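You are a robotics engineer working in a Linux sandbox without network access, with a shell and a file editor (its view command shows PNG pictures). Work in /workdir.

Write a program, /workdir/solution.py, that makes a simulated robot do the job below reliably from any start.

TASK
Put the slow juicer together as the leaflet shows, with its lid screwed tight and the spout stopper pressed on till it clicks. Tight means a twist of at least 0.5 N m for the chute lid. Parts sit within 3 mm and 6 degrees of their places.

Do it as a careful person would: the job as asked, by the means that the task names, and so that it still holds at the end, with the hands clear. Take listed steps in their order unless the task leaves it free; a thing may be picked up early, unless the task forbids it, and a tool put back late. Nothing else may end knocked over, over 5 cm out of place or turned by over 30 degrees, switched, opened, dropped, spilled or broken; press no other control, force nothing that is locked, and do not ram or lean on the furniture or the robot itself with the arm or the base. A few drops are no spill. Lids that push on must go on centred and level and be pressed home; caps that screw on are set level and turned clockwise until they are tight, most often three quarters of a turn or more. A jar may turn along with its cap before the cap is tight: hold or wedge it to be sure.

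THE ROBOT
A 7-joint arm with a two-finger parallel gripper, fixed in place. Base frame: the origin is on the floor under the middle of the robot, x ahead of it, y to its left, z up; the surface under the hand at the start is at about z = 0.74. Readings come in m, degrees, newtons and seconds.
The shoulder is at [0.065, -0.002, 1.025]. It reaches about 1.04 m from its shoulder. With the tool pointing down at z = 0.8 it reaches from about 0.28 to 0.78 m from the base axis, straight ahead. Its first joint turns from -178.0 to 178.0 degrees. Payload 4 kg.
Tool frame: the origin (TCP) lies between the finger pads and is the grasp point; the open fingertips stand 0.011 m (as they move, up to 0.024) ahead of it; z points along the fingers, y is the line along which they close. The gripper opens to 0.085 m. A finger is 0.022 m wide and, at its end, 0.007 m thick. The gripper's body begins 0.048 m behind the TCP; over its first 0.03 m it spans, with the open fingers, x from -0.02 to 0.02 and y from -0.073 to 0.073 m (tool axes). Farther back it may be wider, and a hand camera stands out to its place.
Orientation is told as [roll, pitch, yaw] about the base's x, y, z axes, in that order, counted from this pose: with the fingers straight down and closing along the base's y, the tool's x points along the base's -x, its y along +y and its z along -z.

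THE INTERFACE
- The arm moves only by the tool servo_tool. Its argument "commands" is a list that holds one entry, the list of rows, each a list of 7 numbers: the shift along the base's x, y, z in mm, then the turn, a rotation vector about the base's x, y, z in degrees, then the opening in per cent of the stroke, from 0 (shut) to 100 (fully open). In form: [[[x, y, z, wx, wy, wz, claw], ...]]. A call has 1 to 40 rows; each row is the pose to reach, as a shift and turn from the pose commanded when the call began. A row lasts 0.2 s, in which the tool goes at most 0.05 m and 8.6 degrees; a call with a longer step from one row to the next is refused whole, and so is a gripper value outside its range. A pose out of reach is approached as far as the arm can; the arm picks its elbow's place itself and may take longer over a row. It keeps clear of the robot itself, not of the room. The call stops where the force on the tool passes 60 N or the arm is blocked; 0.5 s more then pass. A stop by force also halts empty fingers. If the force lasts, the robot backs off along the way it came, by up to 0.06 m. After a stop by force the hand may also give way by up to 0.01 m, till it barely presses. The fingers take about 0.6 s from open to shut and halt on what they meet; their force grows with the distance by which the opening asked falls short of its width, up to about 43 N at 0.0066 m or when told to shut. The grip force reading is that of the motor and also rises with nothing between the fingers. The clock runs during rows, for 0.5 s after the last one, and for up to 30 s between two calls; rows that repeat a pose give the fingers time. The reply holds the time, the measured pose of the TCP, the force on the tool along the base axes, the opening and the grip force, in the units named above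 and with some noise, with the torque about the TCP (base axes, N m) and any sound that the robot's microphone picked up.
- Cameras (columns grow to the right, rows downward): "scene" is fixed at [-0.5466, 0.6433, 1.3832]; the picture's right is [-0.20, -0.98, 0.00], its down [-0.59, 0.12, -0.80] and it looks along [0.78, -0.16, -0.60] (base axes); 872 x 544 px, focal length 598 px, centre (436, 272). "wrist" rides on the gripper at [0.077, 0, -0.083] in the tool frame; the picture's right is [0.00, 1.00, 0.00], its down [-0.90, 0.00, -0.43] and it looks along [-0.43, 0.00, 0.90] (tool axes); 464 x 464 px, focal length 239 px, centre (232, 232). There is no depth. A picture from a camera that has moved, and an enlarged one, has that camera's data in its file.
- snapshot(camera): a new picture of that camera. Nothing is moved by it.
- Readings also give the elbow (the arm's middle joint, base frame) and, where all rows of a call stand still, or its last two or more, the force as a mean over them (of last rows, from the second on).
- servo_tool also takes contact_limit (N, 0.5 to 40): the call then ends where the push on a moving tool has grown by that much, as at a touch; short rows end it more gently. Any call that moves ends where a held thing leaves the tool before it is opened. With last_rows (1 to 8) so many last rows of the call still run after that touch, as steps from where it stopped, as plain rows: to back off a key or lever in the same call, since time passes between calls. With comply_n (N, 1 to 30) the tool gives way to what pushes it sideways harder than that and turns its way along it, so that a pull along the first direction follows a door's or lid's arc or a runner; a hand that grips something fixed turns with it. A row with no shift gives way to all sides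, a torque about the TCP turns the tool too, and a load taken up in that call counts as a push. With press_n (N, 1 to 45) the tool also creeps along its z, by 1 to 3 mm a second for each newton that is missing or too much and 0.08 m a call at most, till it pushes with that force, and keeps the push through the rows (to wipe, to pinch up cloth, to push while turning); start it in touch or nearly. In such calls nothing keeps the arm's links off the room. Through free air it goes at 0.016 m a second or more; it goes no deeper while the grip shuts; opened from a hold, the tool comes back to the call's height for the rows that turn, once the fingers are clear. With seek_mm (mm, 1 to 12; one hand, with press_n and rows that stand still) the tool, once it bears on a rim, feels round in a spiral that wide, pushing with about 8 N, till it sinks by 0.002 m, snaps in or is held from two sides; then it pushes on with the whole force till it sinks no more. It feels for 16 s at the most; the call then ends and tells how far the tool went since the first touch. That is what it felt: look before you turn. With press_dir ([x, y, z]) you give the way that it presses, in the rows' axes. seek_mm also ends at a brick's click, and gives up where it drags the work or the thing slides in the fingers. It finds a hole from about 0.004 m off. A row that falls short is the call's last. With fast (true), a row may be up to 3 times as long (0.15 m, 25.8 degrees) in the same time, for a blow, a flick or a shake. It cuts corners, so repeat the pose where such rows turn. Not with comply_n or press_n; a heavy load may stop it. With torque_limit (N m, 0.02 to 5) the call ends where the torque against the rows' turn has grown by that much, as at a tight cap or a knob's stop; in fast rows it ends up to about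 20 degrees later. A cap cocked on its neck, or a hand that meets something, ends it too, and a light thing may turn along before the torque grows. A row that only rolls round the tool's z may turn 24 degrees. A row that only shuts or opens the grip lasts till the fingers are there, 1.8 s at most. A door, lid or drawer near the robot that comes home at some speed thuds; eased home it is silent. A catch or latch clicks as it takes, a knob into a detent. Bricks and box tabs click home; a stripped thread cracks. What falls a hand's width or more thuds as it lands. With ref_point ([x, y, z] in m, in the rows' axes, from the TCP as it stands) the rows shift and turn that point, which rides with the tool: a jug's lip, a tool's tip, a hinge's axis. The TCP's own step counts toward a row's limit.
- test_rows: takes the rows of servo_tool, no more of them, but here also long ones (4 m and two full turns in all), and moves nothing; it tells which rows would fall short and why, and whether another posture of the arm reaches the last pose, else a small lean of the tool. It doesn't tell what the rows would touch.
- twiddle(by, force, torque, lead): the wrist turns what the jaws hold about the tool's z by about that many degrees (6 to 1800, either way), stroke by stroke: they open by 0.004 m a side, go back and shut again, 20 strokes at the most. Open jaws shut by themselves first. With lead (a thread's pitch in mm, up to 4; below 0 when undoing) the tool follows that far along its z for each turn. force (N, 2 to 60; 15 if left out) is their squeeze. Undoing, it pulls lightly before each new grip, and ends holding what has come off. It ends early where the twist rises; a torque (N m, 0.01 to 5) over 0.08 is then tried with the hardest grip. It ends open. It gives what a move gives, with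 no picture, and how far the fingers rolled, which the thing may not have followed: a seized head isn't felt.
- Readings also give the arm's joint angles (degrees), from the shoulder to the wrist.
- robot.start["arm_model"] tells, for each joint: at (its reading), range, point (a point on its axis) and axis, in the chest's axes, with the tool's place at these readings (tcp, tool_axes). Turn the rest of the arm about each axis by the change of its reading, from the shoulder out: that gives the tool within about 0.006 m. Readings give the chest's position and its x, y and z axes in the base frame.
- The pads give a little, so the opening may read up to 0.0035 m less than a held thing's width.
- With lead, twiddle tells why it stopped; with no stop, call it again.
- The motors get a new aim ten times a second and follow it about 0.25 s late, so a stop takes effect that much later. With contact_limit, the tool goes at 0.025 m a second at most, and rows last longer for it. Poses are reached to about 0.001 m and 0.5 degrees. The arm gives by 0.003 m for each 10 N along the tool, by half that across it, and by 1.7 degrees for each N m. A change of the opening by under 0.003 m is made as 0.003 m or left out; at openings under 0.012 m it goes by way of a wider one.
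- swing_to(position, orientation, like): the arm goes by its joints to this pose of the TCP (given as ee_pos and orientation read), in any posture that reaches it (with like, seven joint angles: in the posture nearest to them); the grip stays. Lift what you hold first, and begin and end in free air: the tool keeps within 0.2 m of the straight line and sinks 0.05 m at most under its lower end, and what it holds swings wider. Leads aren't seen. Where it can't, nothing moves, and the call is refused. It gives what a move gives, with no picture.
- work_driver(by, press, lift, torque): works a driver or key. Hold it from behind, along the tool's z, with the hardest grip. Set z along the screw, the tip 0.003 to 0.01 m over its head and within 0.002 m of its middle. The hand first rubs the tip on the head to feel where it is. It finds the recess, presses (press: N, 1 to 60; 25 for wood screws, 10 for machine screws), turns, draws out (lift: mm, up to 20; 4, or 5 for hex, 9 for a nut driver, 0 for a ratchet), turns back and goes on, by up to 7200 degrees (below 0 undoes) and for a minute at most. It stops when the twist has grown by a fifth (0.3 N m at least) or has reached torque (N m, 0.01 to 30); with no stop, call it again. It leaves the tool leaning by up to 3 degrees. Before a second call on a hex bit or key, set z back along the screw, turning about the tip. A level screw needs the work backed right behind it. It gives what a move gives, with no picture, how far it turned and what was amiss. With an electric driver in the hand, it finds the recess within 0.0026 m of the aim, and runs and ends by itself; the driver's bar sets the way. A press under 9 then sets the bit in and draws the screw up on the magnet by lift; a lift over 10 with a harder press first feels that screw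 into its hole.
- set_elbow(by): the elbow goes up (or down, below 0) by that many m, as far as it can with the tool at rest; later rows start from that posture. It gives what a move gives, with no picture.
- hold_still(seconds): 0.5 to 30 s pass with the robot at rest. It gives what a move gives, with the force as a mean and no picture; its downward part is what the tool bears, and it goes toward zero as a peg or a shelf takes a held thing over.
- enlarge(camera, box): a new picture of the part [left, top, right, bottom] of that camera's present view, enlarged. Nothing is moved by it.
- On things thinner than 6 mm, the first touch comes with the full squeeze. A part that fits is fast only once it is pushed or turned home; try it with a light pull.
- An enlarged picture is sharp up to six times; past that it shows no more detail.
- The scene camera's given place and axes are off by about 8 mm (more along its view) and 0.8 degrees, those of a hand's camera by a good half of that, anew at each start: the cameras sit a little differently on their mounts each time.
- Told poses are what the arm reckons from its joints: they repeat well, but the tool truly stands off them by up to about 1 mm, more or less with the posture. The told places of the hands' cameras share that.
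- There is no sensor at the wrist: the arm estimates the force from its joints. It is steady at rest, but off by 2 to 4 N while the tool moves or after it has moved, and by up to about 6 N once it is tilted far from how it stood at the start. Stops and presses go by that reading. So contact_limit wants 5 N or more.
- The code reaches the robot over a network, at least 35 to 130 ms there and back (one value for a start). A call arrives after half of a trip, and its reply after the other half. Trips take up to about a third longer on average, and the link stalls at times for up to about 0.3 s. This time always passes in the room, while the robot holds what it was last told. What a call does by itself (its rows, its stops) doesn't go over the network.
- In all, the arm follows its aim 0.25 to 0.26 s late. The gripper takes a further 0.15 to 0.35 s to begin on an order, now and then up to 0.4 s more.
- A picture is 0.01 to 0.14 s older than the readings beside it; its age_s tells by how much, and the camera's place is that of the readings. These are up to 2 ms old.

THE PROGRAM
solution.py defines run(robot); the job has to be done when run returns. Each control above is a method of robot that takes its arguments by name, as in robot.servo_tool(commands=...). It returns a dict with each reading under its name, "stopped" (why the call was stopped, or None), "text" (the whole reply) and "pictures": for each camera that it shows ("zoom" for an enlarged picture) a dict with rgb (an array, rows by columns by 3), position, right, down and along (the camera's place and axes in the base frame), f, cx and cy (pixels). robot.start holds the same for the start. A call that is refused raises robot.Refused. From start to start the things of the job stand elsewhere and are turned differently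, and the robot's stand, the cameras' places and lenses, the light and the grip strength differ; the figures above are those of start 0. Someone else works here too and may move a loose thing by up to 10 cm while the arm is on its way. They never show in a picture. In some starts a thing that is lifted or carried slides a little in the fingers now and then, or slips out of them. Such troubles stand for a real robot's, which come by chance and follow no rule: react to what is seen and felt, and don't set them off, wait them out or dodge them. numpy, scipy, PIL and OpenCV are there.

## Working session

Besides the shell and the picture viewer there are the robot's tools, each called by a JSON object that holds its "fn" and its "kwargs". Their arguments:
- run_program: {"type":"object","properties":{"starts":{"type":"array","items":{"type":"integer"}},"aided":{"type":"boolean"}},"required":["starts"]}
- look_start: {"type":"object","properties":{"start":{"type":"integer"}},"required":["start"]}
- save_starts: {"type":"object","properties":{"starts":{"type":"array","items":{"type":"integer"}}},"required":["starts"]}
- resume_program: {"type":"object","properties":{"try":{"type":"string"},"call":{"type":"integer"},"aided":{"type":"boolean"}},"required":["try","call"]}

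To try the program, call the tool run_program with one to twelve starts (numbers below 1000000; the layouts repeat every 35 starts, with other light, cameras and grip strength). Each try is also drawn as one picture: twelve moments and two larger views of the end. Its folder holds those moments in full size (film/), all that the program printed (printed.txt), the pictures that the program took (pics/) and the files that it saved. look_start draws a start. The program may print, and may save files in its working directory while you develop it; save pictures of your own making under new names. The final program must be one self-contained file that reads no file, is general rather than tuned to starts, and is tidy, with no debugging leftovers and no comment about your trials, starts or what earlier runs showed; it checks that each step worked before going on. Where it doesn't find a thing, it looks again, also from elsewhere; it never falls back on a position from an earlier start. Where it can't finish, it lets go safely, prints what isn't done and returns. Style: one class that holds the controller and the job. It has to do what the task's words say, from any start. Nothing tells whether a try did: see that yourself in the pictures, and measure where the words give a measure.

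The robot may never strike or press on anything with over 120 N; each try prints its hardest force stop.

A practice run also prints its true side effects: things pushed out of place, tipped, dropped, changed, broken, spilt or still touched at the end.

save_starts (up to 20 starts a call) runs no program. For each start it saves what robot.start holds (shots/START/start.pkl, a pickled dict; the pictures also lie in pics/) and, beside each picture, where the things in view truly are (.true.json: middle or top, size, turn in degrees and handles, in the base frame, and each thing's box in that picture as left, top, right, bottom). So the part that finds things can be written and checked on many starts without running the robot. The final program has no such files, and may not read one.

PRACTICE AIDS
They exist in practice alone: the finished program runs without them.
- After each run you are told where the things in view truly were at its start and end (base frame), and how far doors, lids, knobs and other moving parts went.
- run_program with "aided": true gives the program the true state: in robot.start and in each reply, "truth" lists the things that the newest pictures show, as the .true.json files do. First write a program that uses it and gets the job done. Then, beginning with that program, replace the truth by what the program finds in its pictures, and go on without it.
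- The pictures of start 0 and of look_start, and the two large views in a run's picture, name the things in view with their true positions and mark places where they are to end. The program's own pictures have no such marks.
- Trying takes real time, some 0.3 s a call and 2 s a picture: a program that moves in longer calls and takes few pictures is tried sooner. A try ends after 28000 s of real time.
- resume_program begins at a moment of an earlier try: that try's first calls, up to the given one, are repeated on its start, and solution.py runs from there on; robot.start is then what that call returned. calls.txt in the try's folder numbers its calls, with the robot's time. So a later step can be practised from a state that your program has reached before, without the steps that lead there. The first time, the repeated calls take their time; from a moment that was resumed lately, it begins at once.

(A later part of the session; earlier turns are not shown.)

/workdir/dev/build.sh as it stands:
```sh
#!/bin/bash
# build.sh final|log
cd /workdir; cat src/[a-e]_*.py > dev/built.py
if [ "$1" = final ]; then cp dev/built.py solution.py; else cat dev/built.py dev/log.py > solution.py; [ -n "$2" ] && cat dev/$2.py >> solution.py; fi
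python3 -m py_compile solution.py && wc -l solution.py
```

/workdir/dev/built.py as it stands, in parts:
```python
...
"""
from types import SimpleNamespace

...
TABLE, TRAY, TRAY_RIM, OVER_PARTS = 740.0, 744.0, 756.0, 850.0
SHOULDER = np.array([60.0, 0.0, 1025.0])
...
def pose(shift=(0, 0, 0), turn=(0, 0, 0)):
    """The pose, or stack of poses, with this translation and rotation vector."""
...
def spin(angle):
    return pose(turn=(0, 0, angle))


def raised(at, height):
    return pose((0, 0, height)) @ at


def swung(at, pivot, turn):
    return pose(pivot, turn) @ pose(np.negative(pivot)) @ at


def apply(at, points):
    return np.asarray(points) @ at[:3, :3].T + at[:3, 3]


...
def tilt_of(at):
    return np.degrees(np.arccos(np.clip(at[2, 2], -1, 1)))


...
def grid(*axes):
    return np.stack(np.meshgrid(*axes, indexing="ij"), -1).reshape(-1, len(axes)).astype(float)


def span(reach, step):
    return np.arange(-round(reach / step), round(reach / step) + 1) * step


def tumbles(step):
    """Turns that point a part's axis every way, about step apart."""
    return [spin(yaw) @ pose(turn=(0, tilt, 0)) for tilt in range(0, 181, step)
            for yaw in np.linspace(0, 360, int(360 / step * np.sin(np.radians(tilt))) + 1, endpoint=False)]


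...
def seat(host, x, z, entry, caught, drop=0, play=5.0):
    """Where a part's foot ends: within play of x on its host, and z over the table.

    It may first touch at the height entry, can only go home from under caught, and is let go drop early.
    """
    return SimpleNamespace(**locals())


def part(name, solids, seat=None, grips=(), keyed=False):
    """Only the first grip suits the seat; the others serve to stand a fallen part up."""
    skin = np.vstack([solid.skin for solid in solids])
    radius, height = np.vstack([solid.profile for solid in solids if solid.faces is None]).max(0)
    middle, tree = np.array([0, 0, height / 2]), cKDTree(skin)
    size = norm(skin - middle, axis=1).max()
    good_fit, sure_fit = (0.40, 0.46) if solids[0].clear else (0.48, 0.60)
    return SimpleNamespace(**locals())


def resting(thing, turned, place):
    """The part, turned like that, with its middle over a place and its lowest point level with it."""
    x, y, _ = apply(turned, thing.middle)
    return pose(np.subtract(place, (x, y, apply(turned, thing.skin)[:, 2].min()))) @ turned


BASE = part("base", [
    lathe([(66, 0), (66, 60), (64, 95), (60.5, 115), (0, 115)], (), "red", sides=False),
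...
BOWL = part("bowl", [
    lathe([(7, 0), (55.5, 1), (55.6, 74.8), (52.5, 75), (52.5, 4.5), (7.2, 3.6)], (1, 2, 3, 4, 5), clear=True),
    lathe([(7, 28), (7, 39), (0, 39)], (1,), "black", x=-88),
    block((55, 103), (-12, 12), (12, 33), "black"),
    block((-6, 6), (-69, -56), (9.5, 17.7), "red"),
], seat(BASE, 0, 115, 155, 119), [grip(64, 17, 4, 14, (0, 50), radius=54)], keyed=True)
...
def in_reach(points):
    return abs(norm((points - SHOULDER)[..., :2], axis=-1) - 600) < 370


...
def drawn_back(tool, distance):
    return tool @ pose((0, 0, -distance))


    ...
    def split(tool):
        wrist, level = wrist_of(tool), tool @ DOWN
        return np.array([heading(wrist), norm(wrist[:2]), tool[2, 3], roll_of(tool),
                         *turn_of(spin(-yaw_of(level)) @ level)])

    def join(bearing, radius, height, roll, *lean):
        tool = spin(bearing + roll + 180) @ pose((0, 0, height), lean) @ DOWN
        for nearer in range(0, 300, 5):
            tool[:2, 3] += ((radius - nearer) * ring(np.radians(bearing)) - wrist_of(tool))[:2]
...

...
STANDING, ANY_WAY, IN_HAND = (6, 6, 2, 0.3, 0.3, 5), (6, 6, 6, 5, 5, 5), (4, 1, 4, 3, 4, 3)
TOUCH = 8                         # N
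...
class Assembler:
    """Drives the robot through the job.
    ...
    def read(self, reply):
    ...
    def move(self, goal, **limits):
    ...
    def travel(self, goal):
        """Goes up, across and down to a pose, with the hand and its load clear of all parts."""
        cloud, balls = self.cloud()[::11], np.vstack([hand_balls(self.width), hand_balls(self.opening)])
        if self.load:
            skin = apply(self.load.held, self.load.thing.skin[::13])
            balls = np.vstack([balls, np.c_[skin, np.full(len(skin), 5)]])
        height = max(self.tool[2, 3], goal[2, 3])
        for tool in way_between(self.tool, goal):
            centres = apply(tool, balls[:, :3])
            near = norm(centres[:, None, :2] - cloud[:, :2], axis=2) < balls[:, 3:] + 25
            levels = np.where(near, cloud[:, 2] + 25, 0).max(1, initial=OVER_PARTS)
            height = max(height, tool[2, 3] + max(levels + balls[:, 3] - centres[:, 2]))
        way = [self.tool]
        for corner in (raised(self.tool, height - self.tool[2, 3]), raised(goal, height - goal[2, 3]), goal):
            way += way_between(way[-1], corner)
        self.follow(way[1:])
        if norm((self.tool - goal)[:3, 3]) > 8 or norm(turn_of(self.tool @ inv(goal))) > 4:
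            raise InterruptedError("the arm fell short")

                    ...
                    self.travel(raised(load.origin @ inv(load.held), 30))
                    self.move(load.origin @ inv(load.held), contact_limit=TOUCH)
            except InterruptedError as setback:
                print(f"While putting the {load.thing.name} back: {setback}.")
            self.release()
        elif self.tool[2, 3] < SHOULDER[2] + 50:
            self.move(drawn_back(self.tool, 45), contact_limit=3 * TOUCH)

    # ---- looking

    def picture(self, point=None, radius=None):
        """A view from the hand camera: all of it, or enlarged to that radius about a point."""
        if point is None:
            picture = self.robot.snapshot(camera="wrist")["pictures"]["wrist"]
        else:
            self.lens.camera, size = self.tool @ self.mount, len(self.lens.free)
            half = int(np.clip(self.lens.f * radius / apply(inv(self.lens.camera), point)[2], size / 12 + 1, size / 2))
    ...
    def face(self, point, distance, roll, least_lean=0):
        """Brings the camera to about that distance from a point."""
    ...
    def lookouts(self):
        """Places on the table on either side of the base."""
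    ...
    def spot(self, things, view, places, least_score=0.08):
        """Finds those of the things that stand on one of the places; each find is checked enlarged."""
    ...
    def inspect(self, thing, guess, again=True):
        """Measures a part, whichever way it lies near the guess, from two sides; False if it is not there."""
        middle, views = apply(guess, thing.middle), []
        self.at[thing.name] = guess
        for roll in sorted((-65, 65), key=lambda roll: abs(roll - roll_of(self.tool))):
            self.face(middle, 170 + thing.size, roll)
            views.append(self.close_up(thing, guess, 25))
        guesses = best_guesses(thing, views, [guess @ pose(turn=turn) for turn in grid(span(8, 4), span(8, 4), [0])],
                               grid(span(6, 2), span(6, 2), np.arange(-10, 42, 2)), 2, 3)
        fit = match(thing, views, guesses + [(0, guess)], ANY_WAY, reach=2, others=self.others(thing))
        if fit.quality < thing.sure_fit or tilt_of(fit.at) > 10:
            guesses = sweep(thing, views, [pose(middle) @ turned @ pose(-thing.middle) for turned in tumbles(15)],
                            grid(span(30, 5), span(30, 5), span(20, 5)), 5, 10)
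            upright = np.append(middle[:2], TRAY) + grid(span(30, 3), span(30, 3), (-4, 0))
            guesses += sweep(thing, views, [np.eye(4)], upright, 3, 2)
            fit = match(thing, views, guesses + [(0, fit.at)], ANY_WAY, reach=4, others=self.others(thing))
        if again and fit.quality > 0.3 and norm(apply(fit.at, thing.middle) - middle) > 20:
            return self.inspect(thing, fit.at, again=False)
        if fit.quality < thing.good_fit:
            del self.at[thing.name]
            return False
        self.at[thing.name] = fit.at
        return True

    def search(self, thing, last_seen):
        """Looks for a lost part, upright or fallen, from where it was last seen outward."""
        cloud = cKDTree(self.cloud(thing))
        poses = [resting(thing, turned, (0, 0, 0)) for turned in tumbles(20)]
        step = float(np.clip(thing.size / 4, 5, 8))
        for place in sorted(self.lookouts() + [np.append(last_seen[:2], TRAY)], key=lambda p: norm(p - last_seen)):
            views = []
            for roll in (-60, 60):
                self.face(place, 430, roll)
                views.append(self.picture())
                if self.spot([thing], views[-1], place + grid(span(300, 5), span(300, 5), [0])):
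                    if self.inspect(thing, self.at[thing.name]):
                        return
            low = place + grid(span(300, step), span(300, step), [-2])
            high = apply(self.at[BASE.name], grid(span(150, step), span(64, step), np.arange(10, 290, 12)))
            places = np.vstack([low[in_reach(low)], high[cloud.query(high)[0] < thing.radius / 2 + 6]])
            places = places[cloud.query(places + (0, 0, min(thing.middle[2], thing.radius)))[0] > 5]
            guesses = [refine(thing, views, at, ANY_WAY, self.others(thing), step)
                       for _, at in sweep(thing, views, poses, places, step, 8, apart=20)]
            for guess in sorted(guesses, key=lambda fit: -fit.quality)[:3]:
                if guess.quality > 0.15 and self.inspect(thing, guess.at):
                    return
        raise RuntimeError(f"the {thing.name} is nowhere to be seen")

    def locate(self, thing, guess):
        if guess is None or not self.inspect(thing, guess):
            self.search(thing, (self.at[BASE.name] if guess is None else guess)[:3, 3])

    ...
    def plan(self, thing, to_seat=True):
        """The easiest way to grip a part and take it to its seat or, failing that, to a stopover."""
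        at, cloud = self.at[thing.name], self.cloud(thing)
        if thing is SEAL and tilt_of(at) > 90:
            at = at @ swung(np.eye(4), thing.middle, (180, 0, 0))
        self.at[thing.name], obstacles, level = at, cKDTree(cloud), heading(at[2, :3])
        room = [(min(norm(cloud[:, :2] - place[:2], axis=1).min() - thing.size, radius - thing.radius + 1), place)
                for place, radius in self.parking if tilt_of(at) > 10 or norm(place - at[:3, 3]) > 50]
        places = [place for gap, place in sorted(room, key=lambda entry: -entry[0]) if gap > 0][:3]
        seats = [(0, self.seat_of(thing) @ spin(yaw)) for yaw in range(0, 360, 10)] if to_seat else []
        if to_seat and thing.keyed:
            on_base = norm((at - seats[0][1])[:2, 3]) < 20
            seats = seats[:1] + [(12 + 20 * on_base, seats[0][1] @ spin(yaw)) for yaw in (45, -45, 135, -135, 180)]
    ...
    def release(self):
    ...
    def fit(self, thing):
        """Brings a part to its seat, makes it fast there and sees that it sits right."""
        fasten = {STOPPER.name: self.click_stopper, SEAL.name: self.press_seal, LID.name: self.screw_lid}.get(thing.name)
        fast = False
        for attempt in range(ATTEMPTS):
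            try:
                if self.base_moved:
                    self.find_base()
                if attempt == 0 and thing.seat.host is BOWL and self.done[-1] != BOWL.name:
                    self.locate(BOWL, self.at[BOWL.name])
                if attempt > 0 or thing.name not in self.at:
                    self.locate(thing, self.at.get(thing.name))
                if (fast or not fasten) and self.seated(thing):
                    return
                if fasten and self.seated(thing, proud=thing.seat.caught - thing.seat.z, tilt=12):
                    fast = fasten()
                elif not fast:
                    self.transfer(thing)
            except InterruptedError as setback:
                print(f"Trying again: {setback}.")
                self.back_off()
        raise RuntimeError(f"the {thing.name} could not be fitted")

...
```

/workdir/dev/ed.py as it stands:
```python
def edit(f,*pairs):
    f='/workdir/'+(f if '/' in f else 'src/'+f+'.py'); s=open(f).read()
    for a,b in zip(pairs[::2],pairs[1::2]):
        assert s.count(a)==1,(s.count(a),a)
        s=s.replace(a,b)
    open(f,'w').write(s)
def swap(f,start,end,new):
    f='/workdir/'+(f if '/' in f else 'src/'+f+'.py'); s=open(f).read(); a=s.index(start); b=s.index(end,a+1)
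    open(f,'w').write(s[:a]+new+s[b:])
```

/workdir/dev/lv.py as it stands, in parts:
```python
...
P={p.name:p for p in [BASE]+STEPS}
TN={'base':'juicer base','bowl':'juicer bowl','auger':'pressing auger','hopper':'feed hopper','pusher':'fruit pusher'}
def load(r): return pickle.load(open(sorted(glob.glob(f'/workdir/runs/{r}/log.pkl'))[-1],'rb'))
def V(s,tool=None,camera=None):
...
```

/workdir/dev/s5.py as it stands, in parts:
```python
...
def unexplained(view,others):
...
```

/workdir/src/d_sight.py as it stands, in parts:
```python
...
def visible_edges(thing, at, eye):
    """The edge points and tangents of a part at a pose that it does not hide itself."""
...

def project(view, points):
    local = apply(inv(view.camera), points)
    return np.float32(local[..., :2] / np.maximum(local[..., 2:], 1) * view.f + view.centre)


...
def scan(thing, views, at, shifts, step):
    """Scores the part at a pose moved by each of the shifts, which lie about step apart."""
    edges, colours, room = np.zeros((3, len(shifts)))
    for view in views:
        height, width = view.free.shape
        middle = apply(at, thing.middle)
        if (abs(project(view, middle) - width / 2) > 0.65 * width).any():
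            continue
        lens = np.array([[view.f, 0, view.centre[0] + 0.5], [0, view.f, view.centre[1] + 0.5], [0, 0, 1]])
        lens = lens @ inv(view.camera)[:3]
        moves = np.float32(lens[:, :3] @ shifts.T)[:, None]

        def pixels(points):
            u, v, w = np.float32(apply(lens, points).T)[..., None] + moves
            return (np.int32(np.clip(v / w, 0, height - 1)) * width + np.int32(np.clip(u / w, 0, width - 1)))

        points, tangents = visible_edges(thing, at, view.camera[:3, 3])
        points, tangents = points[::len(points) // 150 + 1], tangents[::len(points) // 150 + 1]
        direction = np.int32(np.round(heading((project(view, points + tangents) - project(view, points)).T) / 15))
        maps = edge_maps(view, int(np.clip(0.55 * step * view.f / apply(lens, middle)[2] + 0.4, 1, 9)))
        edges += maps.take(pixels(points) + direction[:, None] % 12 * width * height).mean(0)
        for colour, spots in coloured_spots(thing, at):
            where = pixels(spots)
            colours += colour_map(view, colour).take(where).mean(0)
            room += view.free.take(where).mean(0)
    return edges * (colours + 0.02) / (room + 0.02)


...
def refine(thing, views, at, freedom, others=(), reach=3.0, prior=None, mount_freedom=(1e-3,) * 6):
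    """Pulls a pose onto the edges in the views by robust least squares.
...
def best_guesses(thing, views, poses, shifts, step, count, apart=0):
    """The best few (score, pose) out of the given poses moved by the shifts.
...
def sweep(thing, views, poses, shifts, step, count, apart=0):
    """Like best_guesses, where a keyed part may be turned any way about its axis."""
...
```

View /workdir/tmp/a.png

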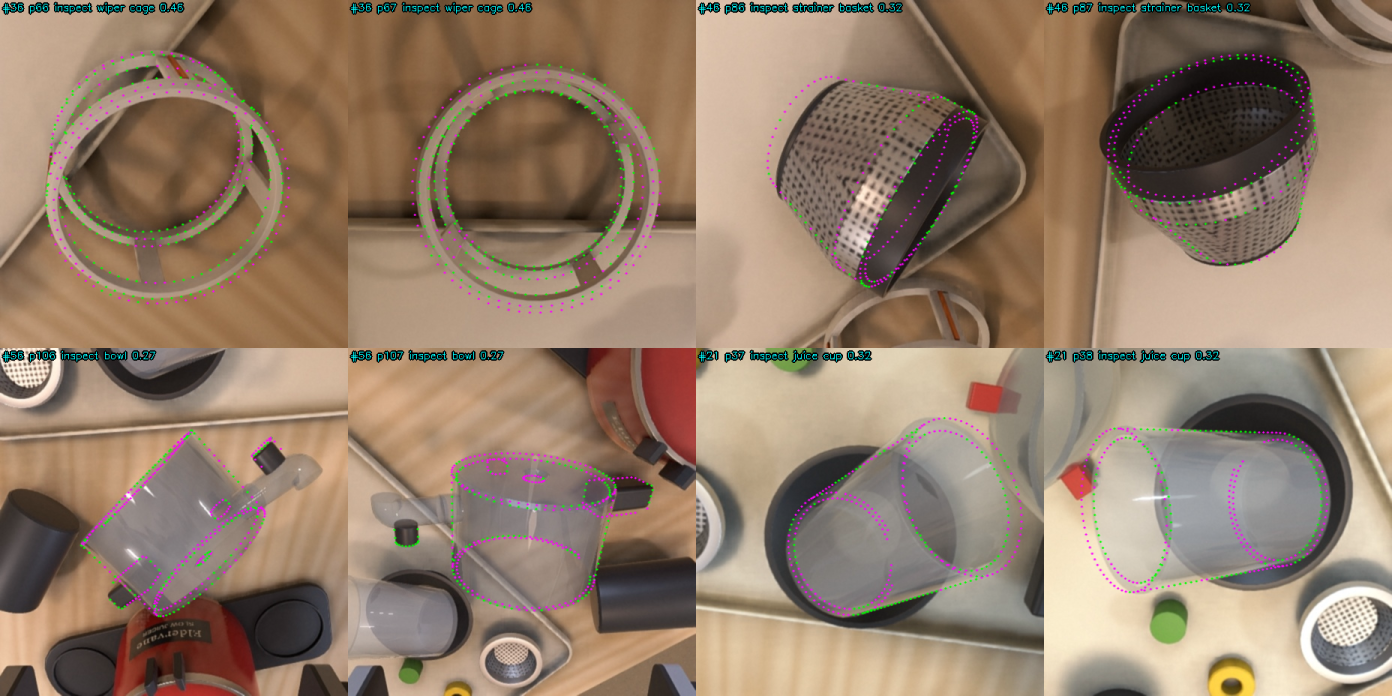

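```bash
cd /workdir && dev/py - <<'E'
from ed import *
edit('b_parts','good_fit, sure_fit = (0.40, 0.46) if','good_fit, sure_fit = (0.40, 0.50) if','''BASE = part("base", [''','''def stable_poses(thing):
    """The poses in which a part lies still on a flat surface through the origin."""
    tilts, skin = np.arange(181), thing.skin - thing.skin.mean(0)
    heights = np.array([-apply(pose(turn=(0, tilt, 0)), skin)[:, 2].min() for tilt in tilts])
    return [resting(thing, spin(yaw) @ pose(turn=(0, tilt, 0)), (0, 0, 0))
            for tilt in tilts if heights[tilt] == heights[abs(tilts - tilt) < 20].min()
            for yaw in range(0, 360 if 0 < tilt < 180 else 1, 10)]


def rocked(thing, at, turn):
    """The part turned about its middle, in its own axes."""
    return at @ swung(np.eye(4), thing.middle, turn)


BASE = part("base", [''')
edit('d_sight','''def project(view, points):''','''def unexplained(view, others):
    """The view without the edges of the parts that are known to be there."""
    free = view.free.copy()
    for other, at in others:
        points, tangents = visible_edges(other, at, view.camera[:3, 3])
        dashes = project(view, points[:, None] + other.radius / 22 * tangents[:, None] * [[-1], [1]])
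        cv2.polylines(free, list(np.int32(np.clip(dashes + 0.5, -3e4, 3e4))), False, 0, 3)
    return SimpleNamespace(**{**vars(view), "free": free, "maps": {}})


def project(view, points):''',
'''        points, tangents = points[::len(points) // 150 + 1], tangents[::len(points) // 150 + 1]
''','''        scale = view.f / apply(lens, middle)[2]
        cells = np.round(project(view, points) / (scale * max(step, thing.radius / 11)))
        chosen = np.sort(np.unique(cells @ (1, 1j), return_index=True)[1])
        chosen = chosen[::len(chosen) // 150 + 1]
        points, tangents = points[chosen], tangents[chosen]
''','0.55 * step * view.f / apply(lens, middle)[2] + 0.4','0.55 * step * scale + 0.4')
swap('e_job','        guesses = best_guesses(thing, views, [guess @ pose(turn=turn)','        if again and fit.quality','''
        def best_near(*poses):
            turned = [rocked(thing, at, turn) for at in poses for turn in grid(span(8, 4), span(8, 4), [0])]
            guesses = best_guesses(thing, views, turned, grid(span(8, 2), span(8, 2), np.arange(-10, 42, 2)), 2, 3)
            return match(thing, views, guesses + [(0, at) for at in poses], ANY_WAY, reach=2, others=self.others(thing))

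        fit = best_near(guess)
        if fit.quality < thing.sure_fit or tilt_of(fit.at) > 10:
            guesses = sweep(thing, views, [pose(middle) @ turned @ pose(-thing.middle) for turned in tumbles(15)],
                            grid(span(30, 5), span(30, 5), span(20, 5)), 5, 8)
            places = np.append(middle[:2], TRAY) + grid(span(30, 3), span(30, 3), (-4, 0))
            guesses += sweep(thing, views, stable_poses(thing), places, 3, 3)
            at = match(thing, views, guesses + [(0, fit.at)], ANY_WAY, reach=4, others=self.others(thing)).at
            fit = best_near(at, rocked(thing, at, (180, 0, 0)))
''')
swap('e_job','        cloud = cKDTree(self.cloud(thing))\n        poses','        raise RuntimeError(f"the {thing.name} is nowhere','''        for place in sorted(self.lookouts() + [np.append(last_seen[:2], TRAY)], key=lambda p: norm(p - last_seen)):
            views = []
            for roll in (-60, 60):
                self.face(place, 430, roll)
                views.append(self.picture())
                if self.spot([thing], views[-1], place + grid(span(300, 5), span(300, 5), [0])):
                    if self.inspect(thing, self.at[thing.name]):
                        return
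            if any(self.inspect(thing, guess) for guess in self.sightings(thing, views, place)[:3]):
                return
''')
edit('e_job','''    def search(self, thing, last_seen):''','''    def sightings(self, thing, views, place):
        """Poses, the likeliest first, in which a fallen part may lie round a place or on the juicer."""
        cloud, others = cKDTree(self.cloud(thing)), self.others(thing)
        step, news = float(np.clip(thing.size / 4, 5, 8)), [unexplained(view, others) for view in views]
        high = apply(self.at[BASE.name], grid(span(150, step), span(64, step), np.arange(10, 290, 12)))
        anywhere = np.vstack([place + grid(span(300, step), span(300, step), [0]),
                              high[cloud.query(high)[0] < thing.radius / 2 + 6]])
        fits = []
        for poses, places, spacing in ((stable_poses(thing), place + grid(span(300, 5), span(300, 5), (-4, 0)), 5),
                                       ([resting(thing, turned, (0, 0, 0)) for turned in tumbles(18)], anywhere, step)):
            places = places[in_reach(places) & (cloud.query(places + (0, 0, min(thing.middle[2], thing.radius)))[0] > 5)]
            for score, at in sweep(thing, news, poses, places, spacing, 4, apart=20):
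                fits.append((score, refine(thing, views, at, ANY_WAY, others, spacing)))
        return [fit.at for score, fit in sorted(fits, key=lambda f: -f[0] * f[1].quality) if fit.quality > 0.15]

    def search(self, thing, last_seen):''','at = at @ swung(np.eye(4), thing.middle, (180, 0, 0))','at = rocked(thing, at, (180, 0, 0))')
E
cat > dev/s6.py <<'E'
# replay sightings + inspect on the fallen-part data
from lv import *
import re,os
from multiprocessing import Pool
mode=sys.argv[1]
def one(r):
    cv2.setNumThreads(1); S,F,m=load(r); out=[]
    for name,n0 in re.findall(r'CASE (.*) (\d+) \w+',open(f'/workdir/runs/{r}/printed.txt').read()):
        n0=int(n0); th=P[name]; t=S[n0+1]['truth'][TN.get(name,name)]; c=1e3*np.array(t['centre'])
        if c[2]<730 or len(sys.argv)>2 and name not in sys.argv[2:]: continue
        j=Assembler.__new__(Assembler); j.at=dict(S[n0+1]['at']); j.tool=S[n0+1]['tool']; t0=time.time()
        if mode=='s':
            views=[V(S[n0]),V(S[n0+1])]; v=views[0]; ray=v.camera[:3,:3]@(0,-.15,1); place=v.camera[:3,3]+ray*(TRAY-v.camera[2,3])/ray[2]
            g=j.sightings(th,views,place); k=[i for i,a in enumerate(g) if norm(apply(a,th.middle)-c)<28]
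            out.append(f"{name.split()[0][:5]}{t['tilt']}@{n0}:{k[0] if k else 'X'}")
        else:
            it=iter([V(S[n0+2]),V(S[n0+3])]); j.face=lambda *a:0; j.close_up=lambda *a:next(it); Q=[]
            global match; m0=match
            def match(*a,**k): Q.append(m0(*a,**k)); return Q[-1]
            j.inspect(th,S[n0+2]['at'][name],again=False); match=m0; f=Q[-1]
            bad=norm(apply(f.at,th.middle-(0,7*th.keyed,0))-c)>4 or abs(tilt_of(f.at)-t['tilt'])>6
            out.append(f"{name.split()[0][:5]}{t['tilt']}:{f.quality:.2f}{'BAD' if bad else ''}")
    return r+' '+' '.join(out)+' %.0fs'%(time.time()-t0)
for x in Pool(2).imap(one,sorted(os.path.basename(d) for d in glob.glob('/workdir/runs/032*'))): print(x)
E
export OMP_NUM_THREADS=1 OPENBLAS_NUM_THREADS=1; dev/py dev/s6.py i; dev/py dev/s6.py s
```

```text
032_start36 juice90@34:0 chute9@44:0 strai70@54:0 13s
032_start40 juice52@35:0 chute118@45:0 strai13@62:0 13s
032_start42 juice77@33:0 chute0@43:0 spout90@53:0 wiper0@63:0 shaft180@73:0 strai70@83:0 hoppe65@95:0 bowl10@105:0 10s
032_start44 juice54@34:0 chute10@44:0 pulp89@54:0 wiper168@64:0 auger129@74:0 strai70@84:0 pushe84@94:0 bowl98@104:X 9s
032_start45 juice89@37:0 chute0@47:0 wiper90@59:0 bowl13@75:0 9s
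032_start49 juice82@32:0 chute12@42:0 shaft0@52:0 strai173@62:0 foam180@72:0 hoppe17@82:0 pulp0@92:0 bowl7@102:0 11s
032_start51 juice89@32:0 chute12@42:0 shaft0@60:0 foam27@70:0 pulp89@80:0 11s
032_start53 juice0@32:0 chute118@42:0 wiper90@52:0 pushe84@62:0 strai0@72:0 spout90@82:0 hoppe65@95:0 bowl1@105:0 10smultiprocessing.pool.RemoteTraceback: 
"""
Traceback (most recent call last):
  File "/workdir/dev/s6.py", line 20, in one
    j.inspect(th,S[n0+2]['at'][name],again=False); match=m0; f=Q[-1]
                                                               ~^^^^
IndexError: list index out of range
"""

The above exception was the direct cause of the following exception:

Traceback (most recent call last):
  File "/workdir/dev/s6.py", line 24, in <module>
    for x in Pool(2).imap(one,sorted(os.path.basename(d) for d in glob.glob('/workdir/runs/032*'))): print(x)
             ~~~~~~~~~~~~^^^^^^^^^^^^^^^^^^^^^^^^^^^^^^^^^^^^^^^^^^^^^^^^^^^^^^^^^^^^^^^^^^^^^^^^^^
IndexError: list index out of range
```

```bash
cd /workdir && dev/py - <<'E'
from ed import *
edit('dev/s6.py','global match; m0=match','import lv; m0=match','def match(*a,**k): Q.append(m0(*a,**k)); return Q[-1]','lv.match=lambda *a,**k: (Q.append(m0(*a,**k)),Q[-1])[1]','again=False); match=m0;','again=False); lv.match=m0;')
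E
export OMP_NUM_THREADS=1 OPENBLAS_NUM_THREADS=1; dev/py dev/s6.py i
cat > dev/s7.py <<'E'
from lv import *
for r,a,b,name in (('031_start2',33,35,'juice cup'),('031_start19',34,35,'juice cup'),('031_start19',42,44,'juice cup'),('031_start3',183,184,'pusher'),('031_start17',164,165,'pusher'),('031_start13',119,121,'auger')):
    S,F,m=load(r); th=P[name]; t=S[b]['truth'][TN.get(name,name)]; c=1e3*np.array(t['centre'])
    j=Assembler.__new__(Assembler); j.at=dict(S[b]['at']); views=[V(S[a]),V(S[b])]; v=views[0]; ray=v.camera[:3,:3]@(0,-.15,1); place=v.camera[:3,3]+ray*(TRAY-v.camera[2,3])/ray[2]
    print(r,a,name,[int(norm(apply(x,th.middle)-c)) for x in j.sightings(th,views,place)])
E
dev/py dev/s7.py; dev/py dev/s3.py 030_start0 030_start8 030_start11 030_start12 030_start13 030_start15 030_start17 030_start18 031_start2 031_start19 | grep -E "juice|auger|bowl|X"
```

```text
032_start36 juice90:0.45BAD chute9:0.57 strai70:0.59 8s
032_start40 juice52:0.52 chute118:0.52 strai13:0.64 8s
032_start42 juice77:0.48 chute0:0.57 spout90:0.68 wiper0:0.70 shaft180:0.63BAD strai70:0.64 hoppe65:0.64 bowl10:0.55 14s
032_start44 juice54:0.52 chute10:0.58 pulp89:0.66 wiper168:0.62 auger129:0.73 strai70:0.58 pushe84:0.64 bowl98:0.19BAD 13s
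032_start45 juice89:0.54 chute0:0.60 wiper90:0.65 bowl13:0.59 13s
032_start49 juice82:0.58 chute12:0.60 shaft0:0.78 strai173:0.50 foam180:0.56 hoppe17:0.79 pulp0:0.78 bowl7:0.51 13s
032_start51 juice89:0.52 chute12:0.60 shaft0:0.79 foam27:0.72 pulp89:0.69 6s
032_start53 juice0:0.63 chute118:0.53 wiper90:0.64 pushe84:0.59 strai0:0.71 spout90:0.76 hoppe65:0.71 bowl1:0.58 12s
031_start2 33 juice cup [266, 267, 6, 199, 1, 448, 199, 477]
031_start19 34 juice cup [225, 224, 2, 360, 341, 201, 231, 182]
031_start19 42 juice cup [221, 188, 346, 228, 226, 4, 362, 148]
031_start3 183 pusher [7, 234, 242, 260, 474]
031_start17 164 pusher [11, 225]
031_start13 119 auger [10, 9, 205, 6, 195, 33, 33]
auger            0:0.20 0:0.25 0:0.23 0:0.21 0:0.34 0:0.49 0:0.26 0:0.41
juice cup        0:0.46 1:0.23 0:0.26 0:0.45 0:0.41 1:0.26 0:0.28 0:0.36 0:0.34 2:0.23
bowl             0:0.33 0:0.33 0:0.41
```

```bash
cd /workdir && ls runs/031_start2; grep -h "TRUE MOVE" runs/031_start2/printed.txt runs/031_start19/printed.txt runs/030_start0/printed.txt | sort | uniq -c | head; grep -h "TRUE MOVE.*\(leaflet\|napkin\|tray\)" runs/03*/printed.txt | head; dev/py - <<'E'
from lv import *
S,F,m=load('032_start36')
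for i in (34,35,36,37,38): print(S[i]['truth']['juice cup']['centre'])
for n,t in S[-1]['truth'].items():
    if n not in P and n not in TN.values(): print({k:v for k,v in t.items() if k in('name','centre','size','yaw','tilt','foot_top_z')})
import collections
c=collections.Counter()
for d in glob.glob('runs/03[0-2]*'):
    S,F,m=load(d[5:])
    T=S[-1]['truth']; b=np.array(T['juicer base']['centre'])
    for n,t in T.items():
        if n not in P and n not in TN.values(): c[n,tuple(t['size']) if 'napk' not in n else 0]+=1
print(c)
E
```

```text
calls.txt
film
film.png
log.pkl
pics
printed.txt
solution.py
      1    TRUE MOVE feed hopper [-103.   45.    0.] 0 -19.0
      1    TRUE MOVE foam sieve [ 3. -6. -2.] 0 0.0
      1    TRUE MOVE juicer base [ 2. -5. -3.] 0 0.0
      1    TRUE MOVE juicer bowl [  3. -10.  -7.] 30 -7.0
      1    TRUE MOVE juicer bowl [  5. -15.   5.] 26 -11.0
      1    TRUE MOVE juicer bowl [  9. -18.  -2.] 30 -13.0
      1    TRUE MOVE juicer bowl [ -2.  -3. -10.] 1 -2.0
      1    TRUE MOVE juicer bowl [ -88.   32. -102.] 77 29.0
      1    TRUE MOVE juicer bowl [ 1.  1. -9.] 1 0.0
      1    TRUE MOVE juicer bowl [ 18.  30. -13.] 40 -5.0
[0.406, 0.644, 0.77]
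[0.406, 0.644, 0.77]
[0.406, 0.644, 0.77]
[0.406, 0.644, 0.77]
[0.406, 0.644, 0.77]
{'name': 'juicer bowl tray', 'centre': [0.172, 0.66, 0.748], 'size': [0.27, 0.33, 0.016], 'yaw': -42.0, 'tilt': 0, 'foot_top_z': [0.74, 0.756]}
{'name': 'juicer leaflet', 'centre': [0.707, 0.701, 0.873], 'size': [0.42, 0.193, 0.265], 'yaw': -24.0, 'tilt': 0, 'foot_top_z': [0.74, 1.005]}
{'name': 'juicer tray', 'centre': [0.63, 0.219, 0.748], 'size': [0.27, 0.33, 0.016], 'yaw': -44.0, 'tilt': 0, 'foot_top_z': [0.74, 0.756]}
{'name': 'napkin', 'centre': [0.102, 1.031, 0.758]}
Counter({('juicer tray', (0.27, 0.33, 0.016)): 28, ('juicer leaflet', (0.42, 0.193, 0.265)): 28, ('juicer bowl tray', (0.27, 0.33, 0.016)): 28, ('napkin', 0): 28})
```

```bash
cd /workdir && dev/py - <<'E'
from ed import *
edit('a_geom','from types import','from contextlib import suppress\nfrom types import')
swap('e_job','        if self.load:\n            self.read(self.robot.hold_still','    # ---- looking','''        with suppress(InterruptedError):
            if self.load:
                self.read(self.robot.hold_still(seconds=2))
                if self.width > self.load.least_width:
                    tool = self.load.origin @ inv(self.load.held)
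                    self.travel(raised(tool, 30))
                    self.move(tool, contact_limit=TOUCH)
            elif self.tool[2, 3] < SHOULDER[2] + 50:
                self.move(drawn_back(self.tool, 45), contact_limit=3 * TOUCH)
        with suppress(InterruptedError):
            if self.load:
                self.release()

''')
edit('e_job','''                if attempt == 0 and thing.seat.host is BOWL and self.done[-1] != BOWL.name:
                    self.locate(BOWL, self.at[BOWL.name])
''','''                if host.name not in self.at or (attempt == 0 and host is BOWL and self.done[-1] != BOWL.name):
                    self.locate(host)
''','self.locate(thing, self.at.get(thing.name))','self.locate(thing)','        fast = False\n','        host, fast = thing.seat.host, False\n',
'''    def locate(self, thing, guess):
''','''    def locate(self, thing):
        guess = self.at.get(thing.name)
''','''        for place in sorted(self.lookouts() + [np.append(last_seen''','''        tried = []
        for place in sorted(self.lookouts() + [np.append(last_seen''','''            if any(self.inspect(thing, guess) for guess in self.sightings(thing, views, place)[:3]):
                return
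''','''            for guess in self.sightings(thing, views, place)[:5]:
                if all(norm(apply(guess - other, thing.middle)) > 15 for other in tried):
                    tried.append(guess)
                    if self.inspect(thing, guess):
                        return
''')
E
sed -i 's/^SEED,NDROP,POOL=.*/SEED,NDROP,POOL=1,4,list(range(12))/' dev/x4.py; dev/build.sh log x4
```

```text
1374 solution.py
```

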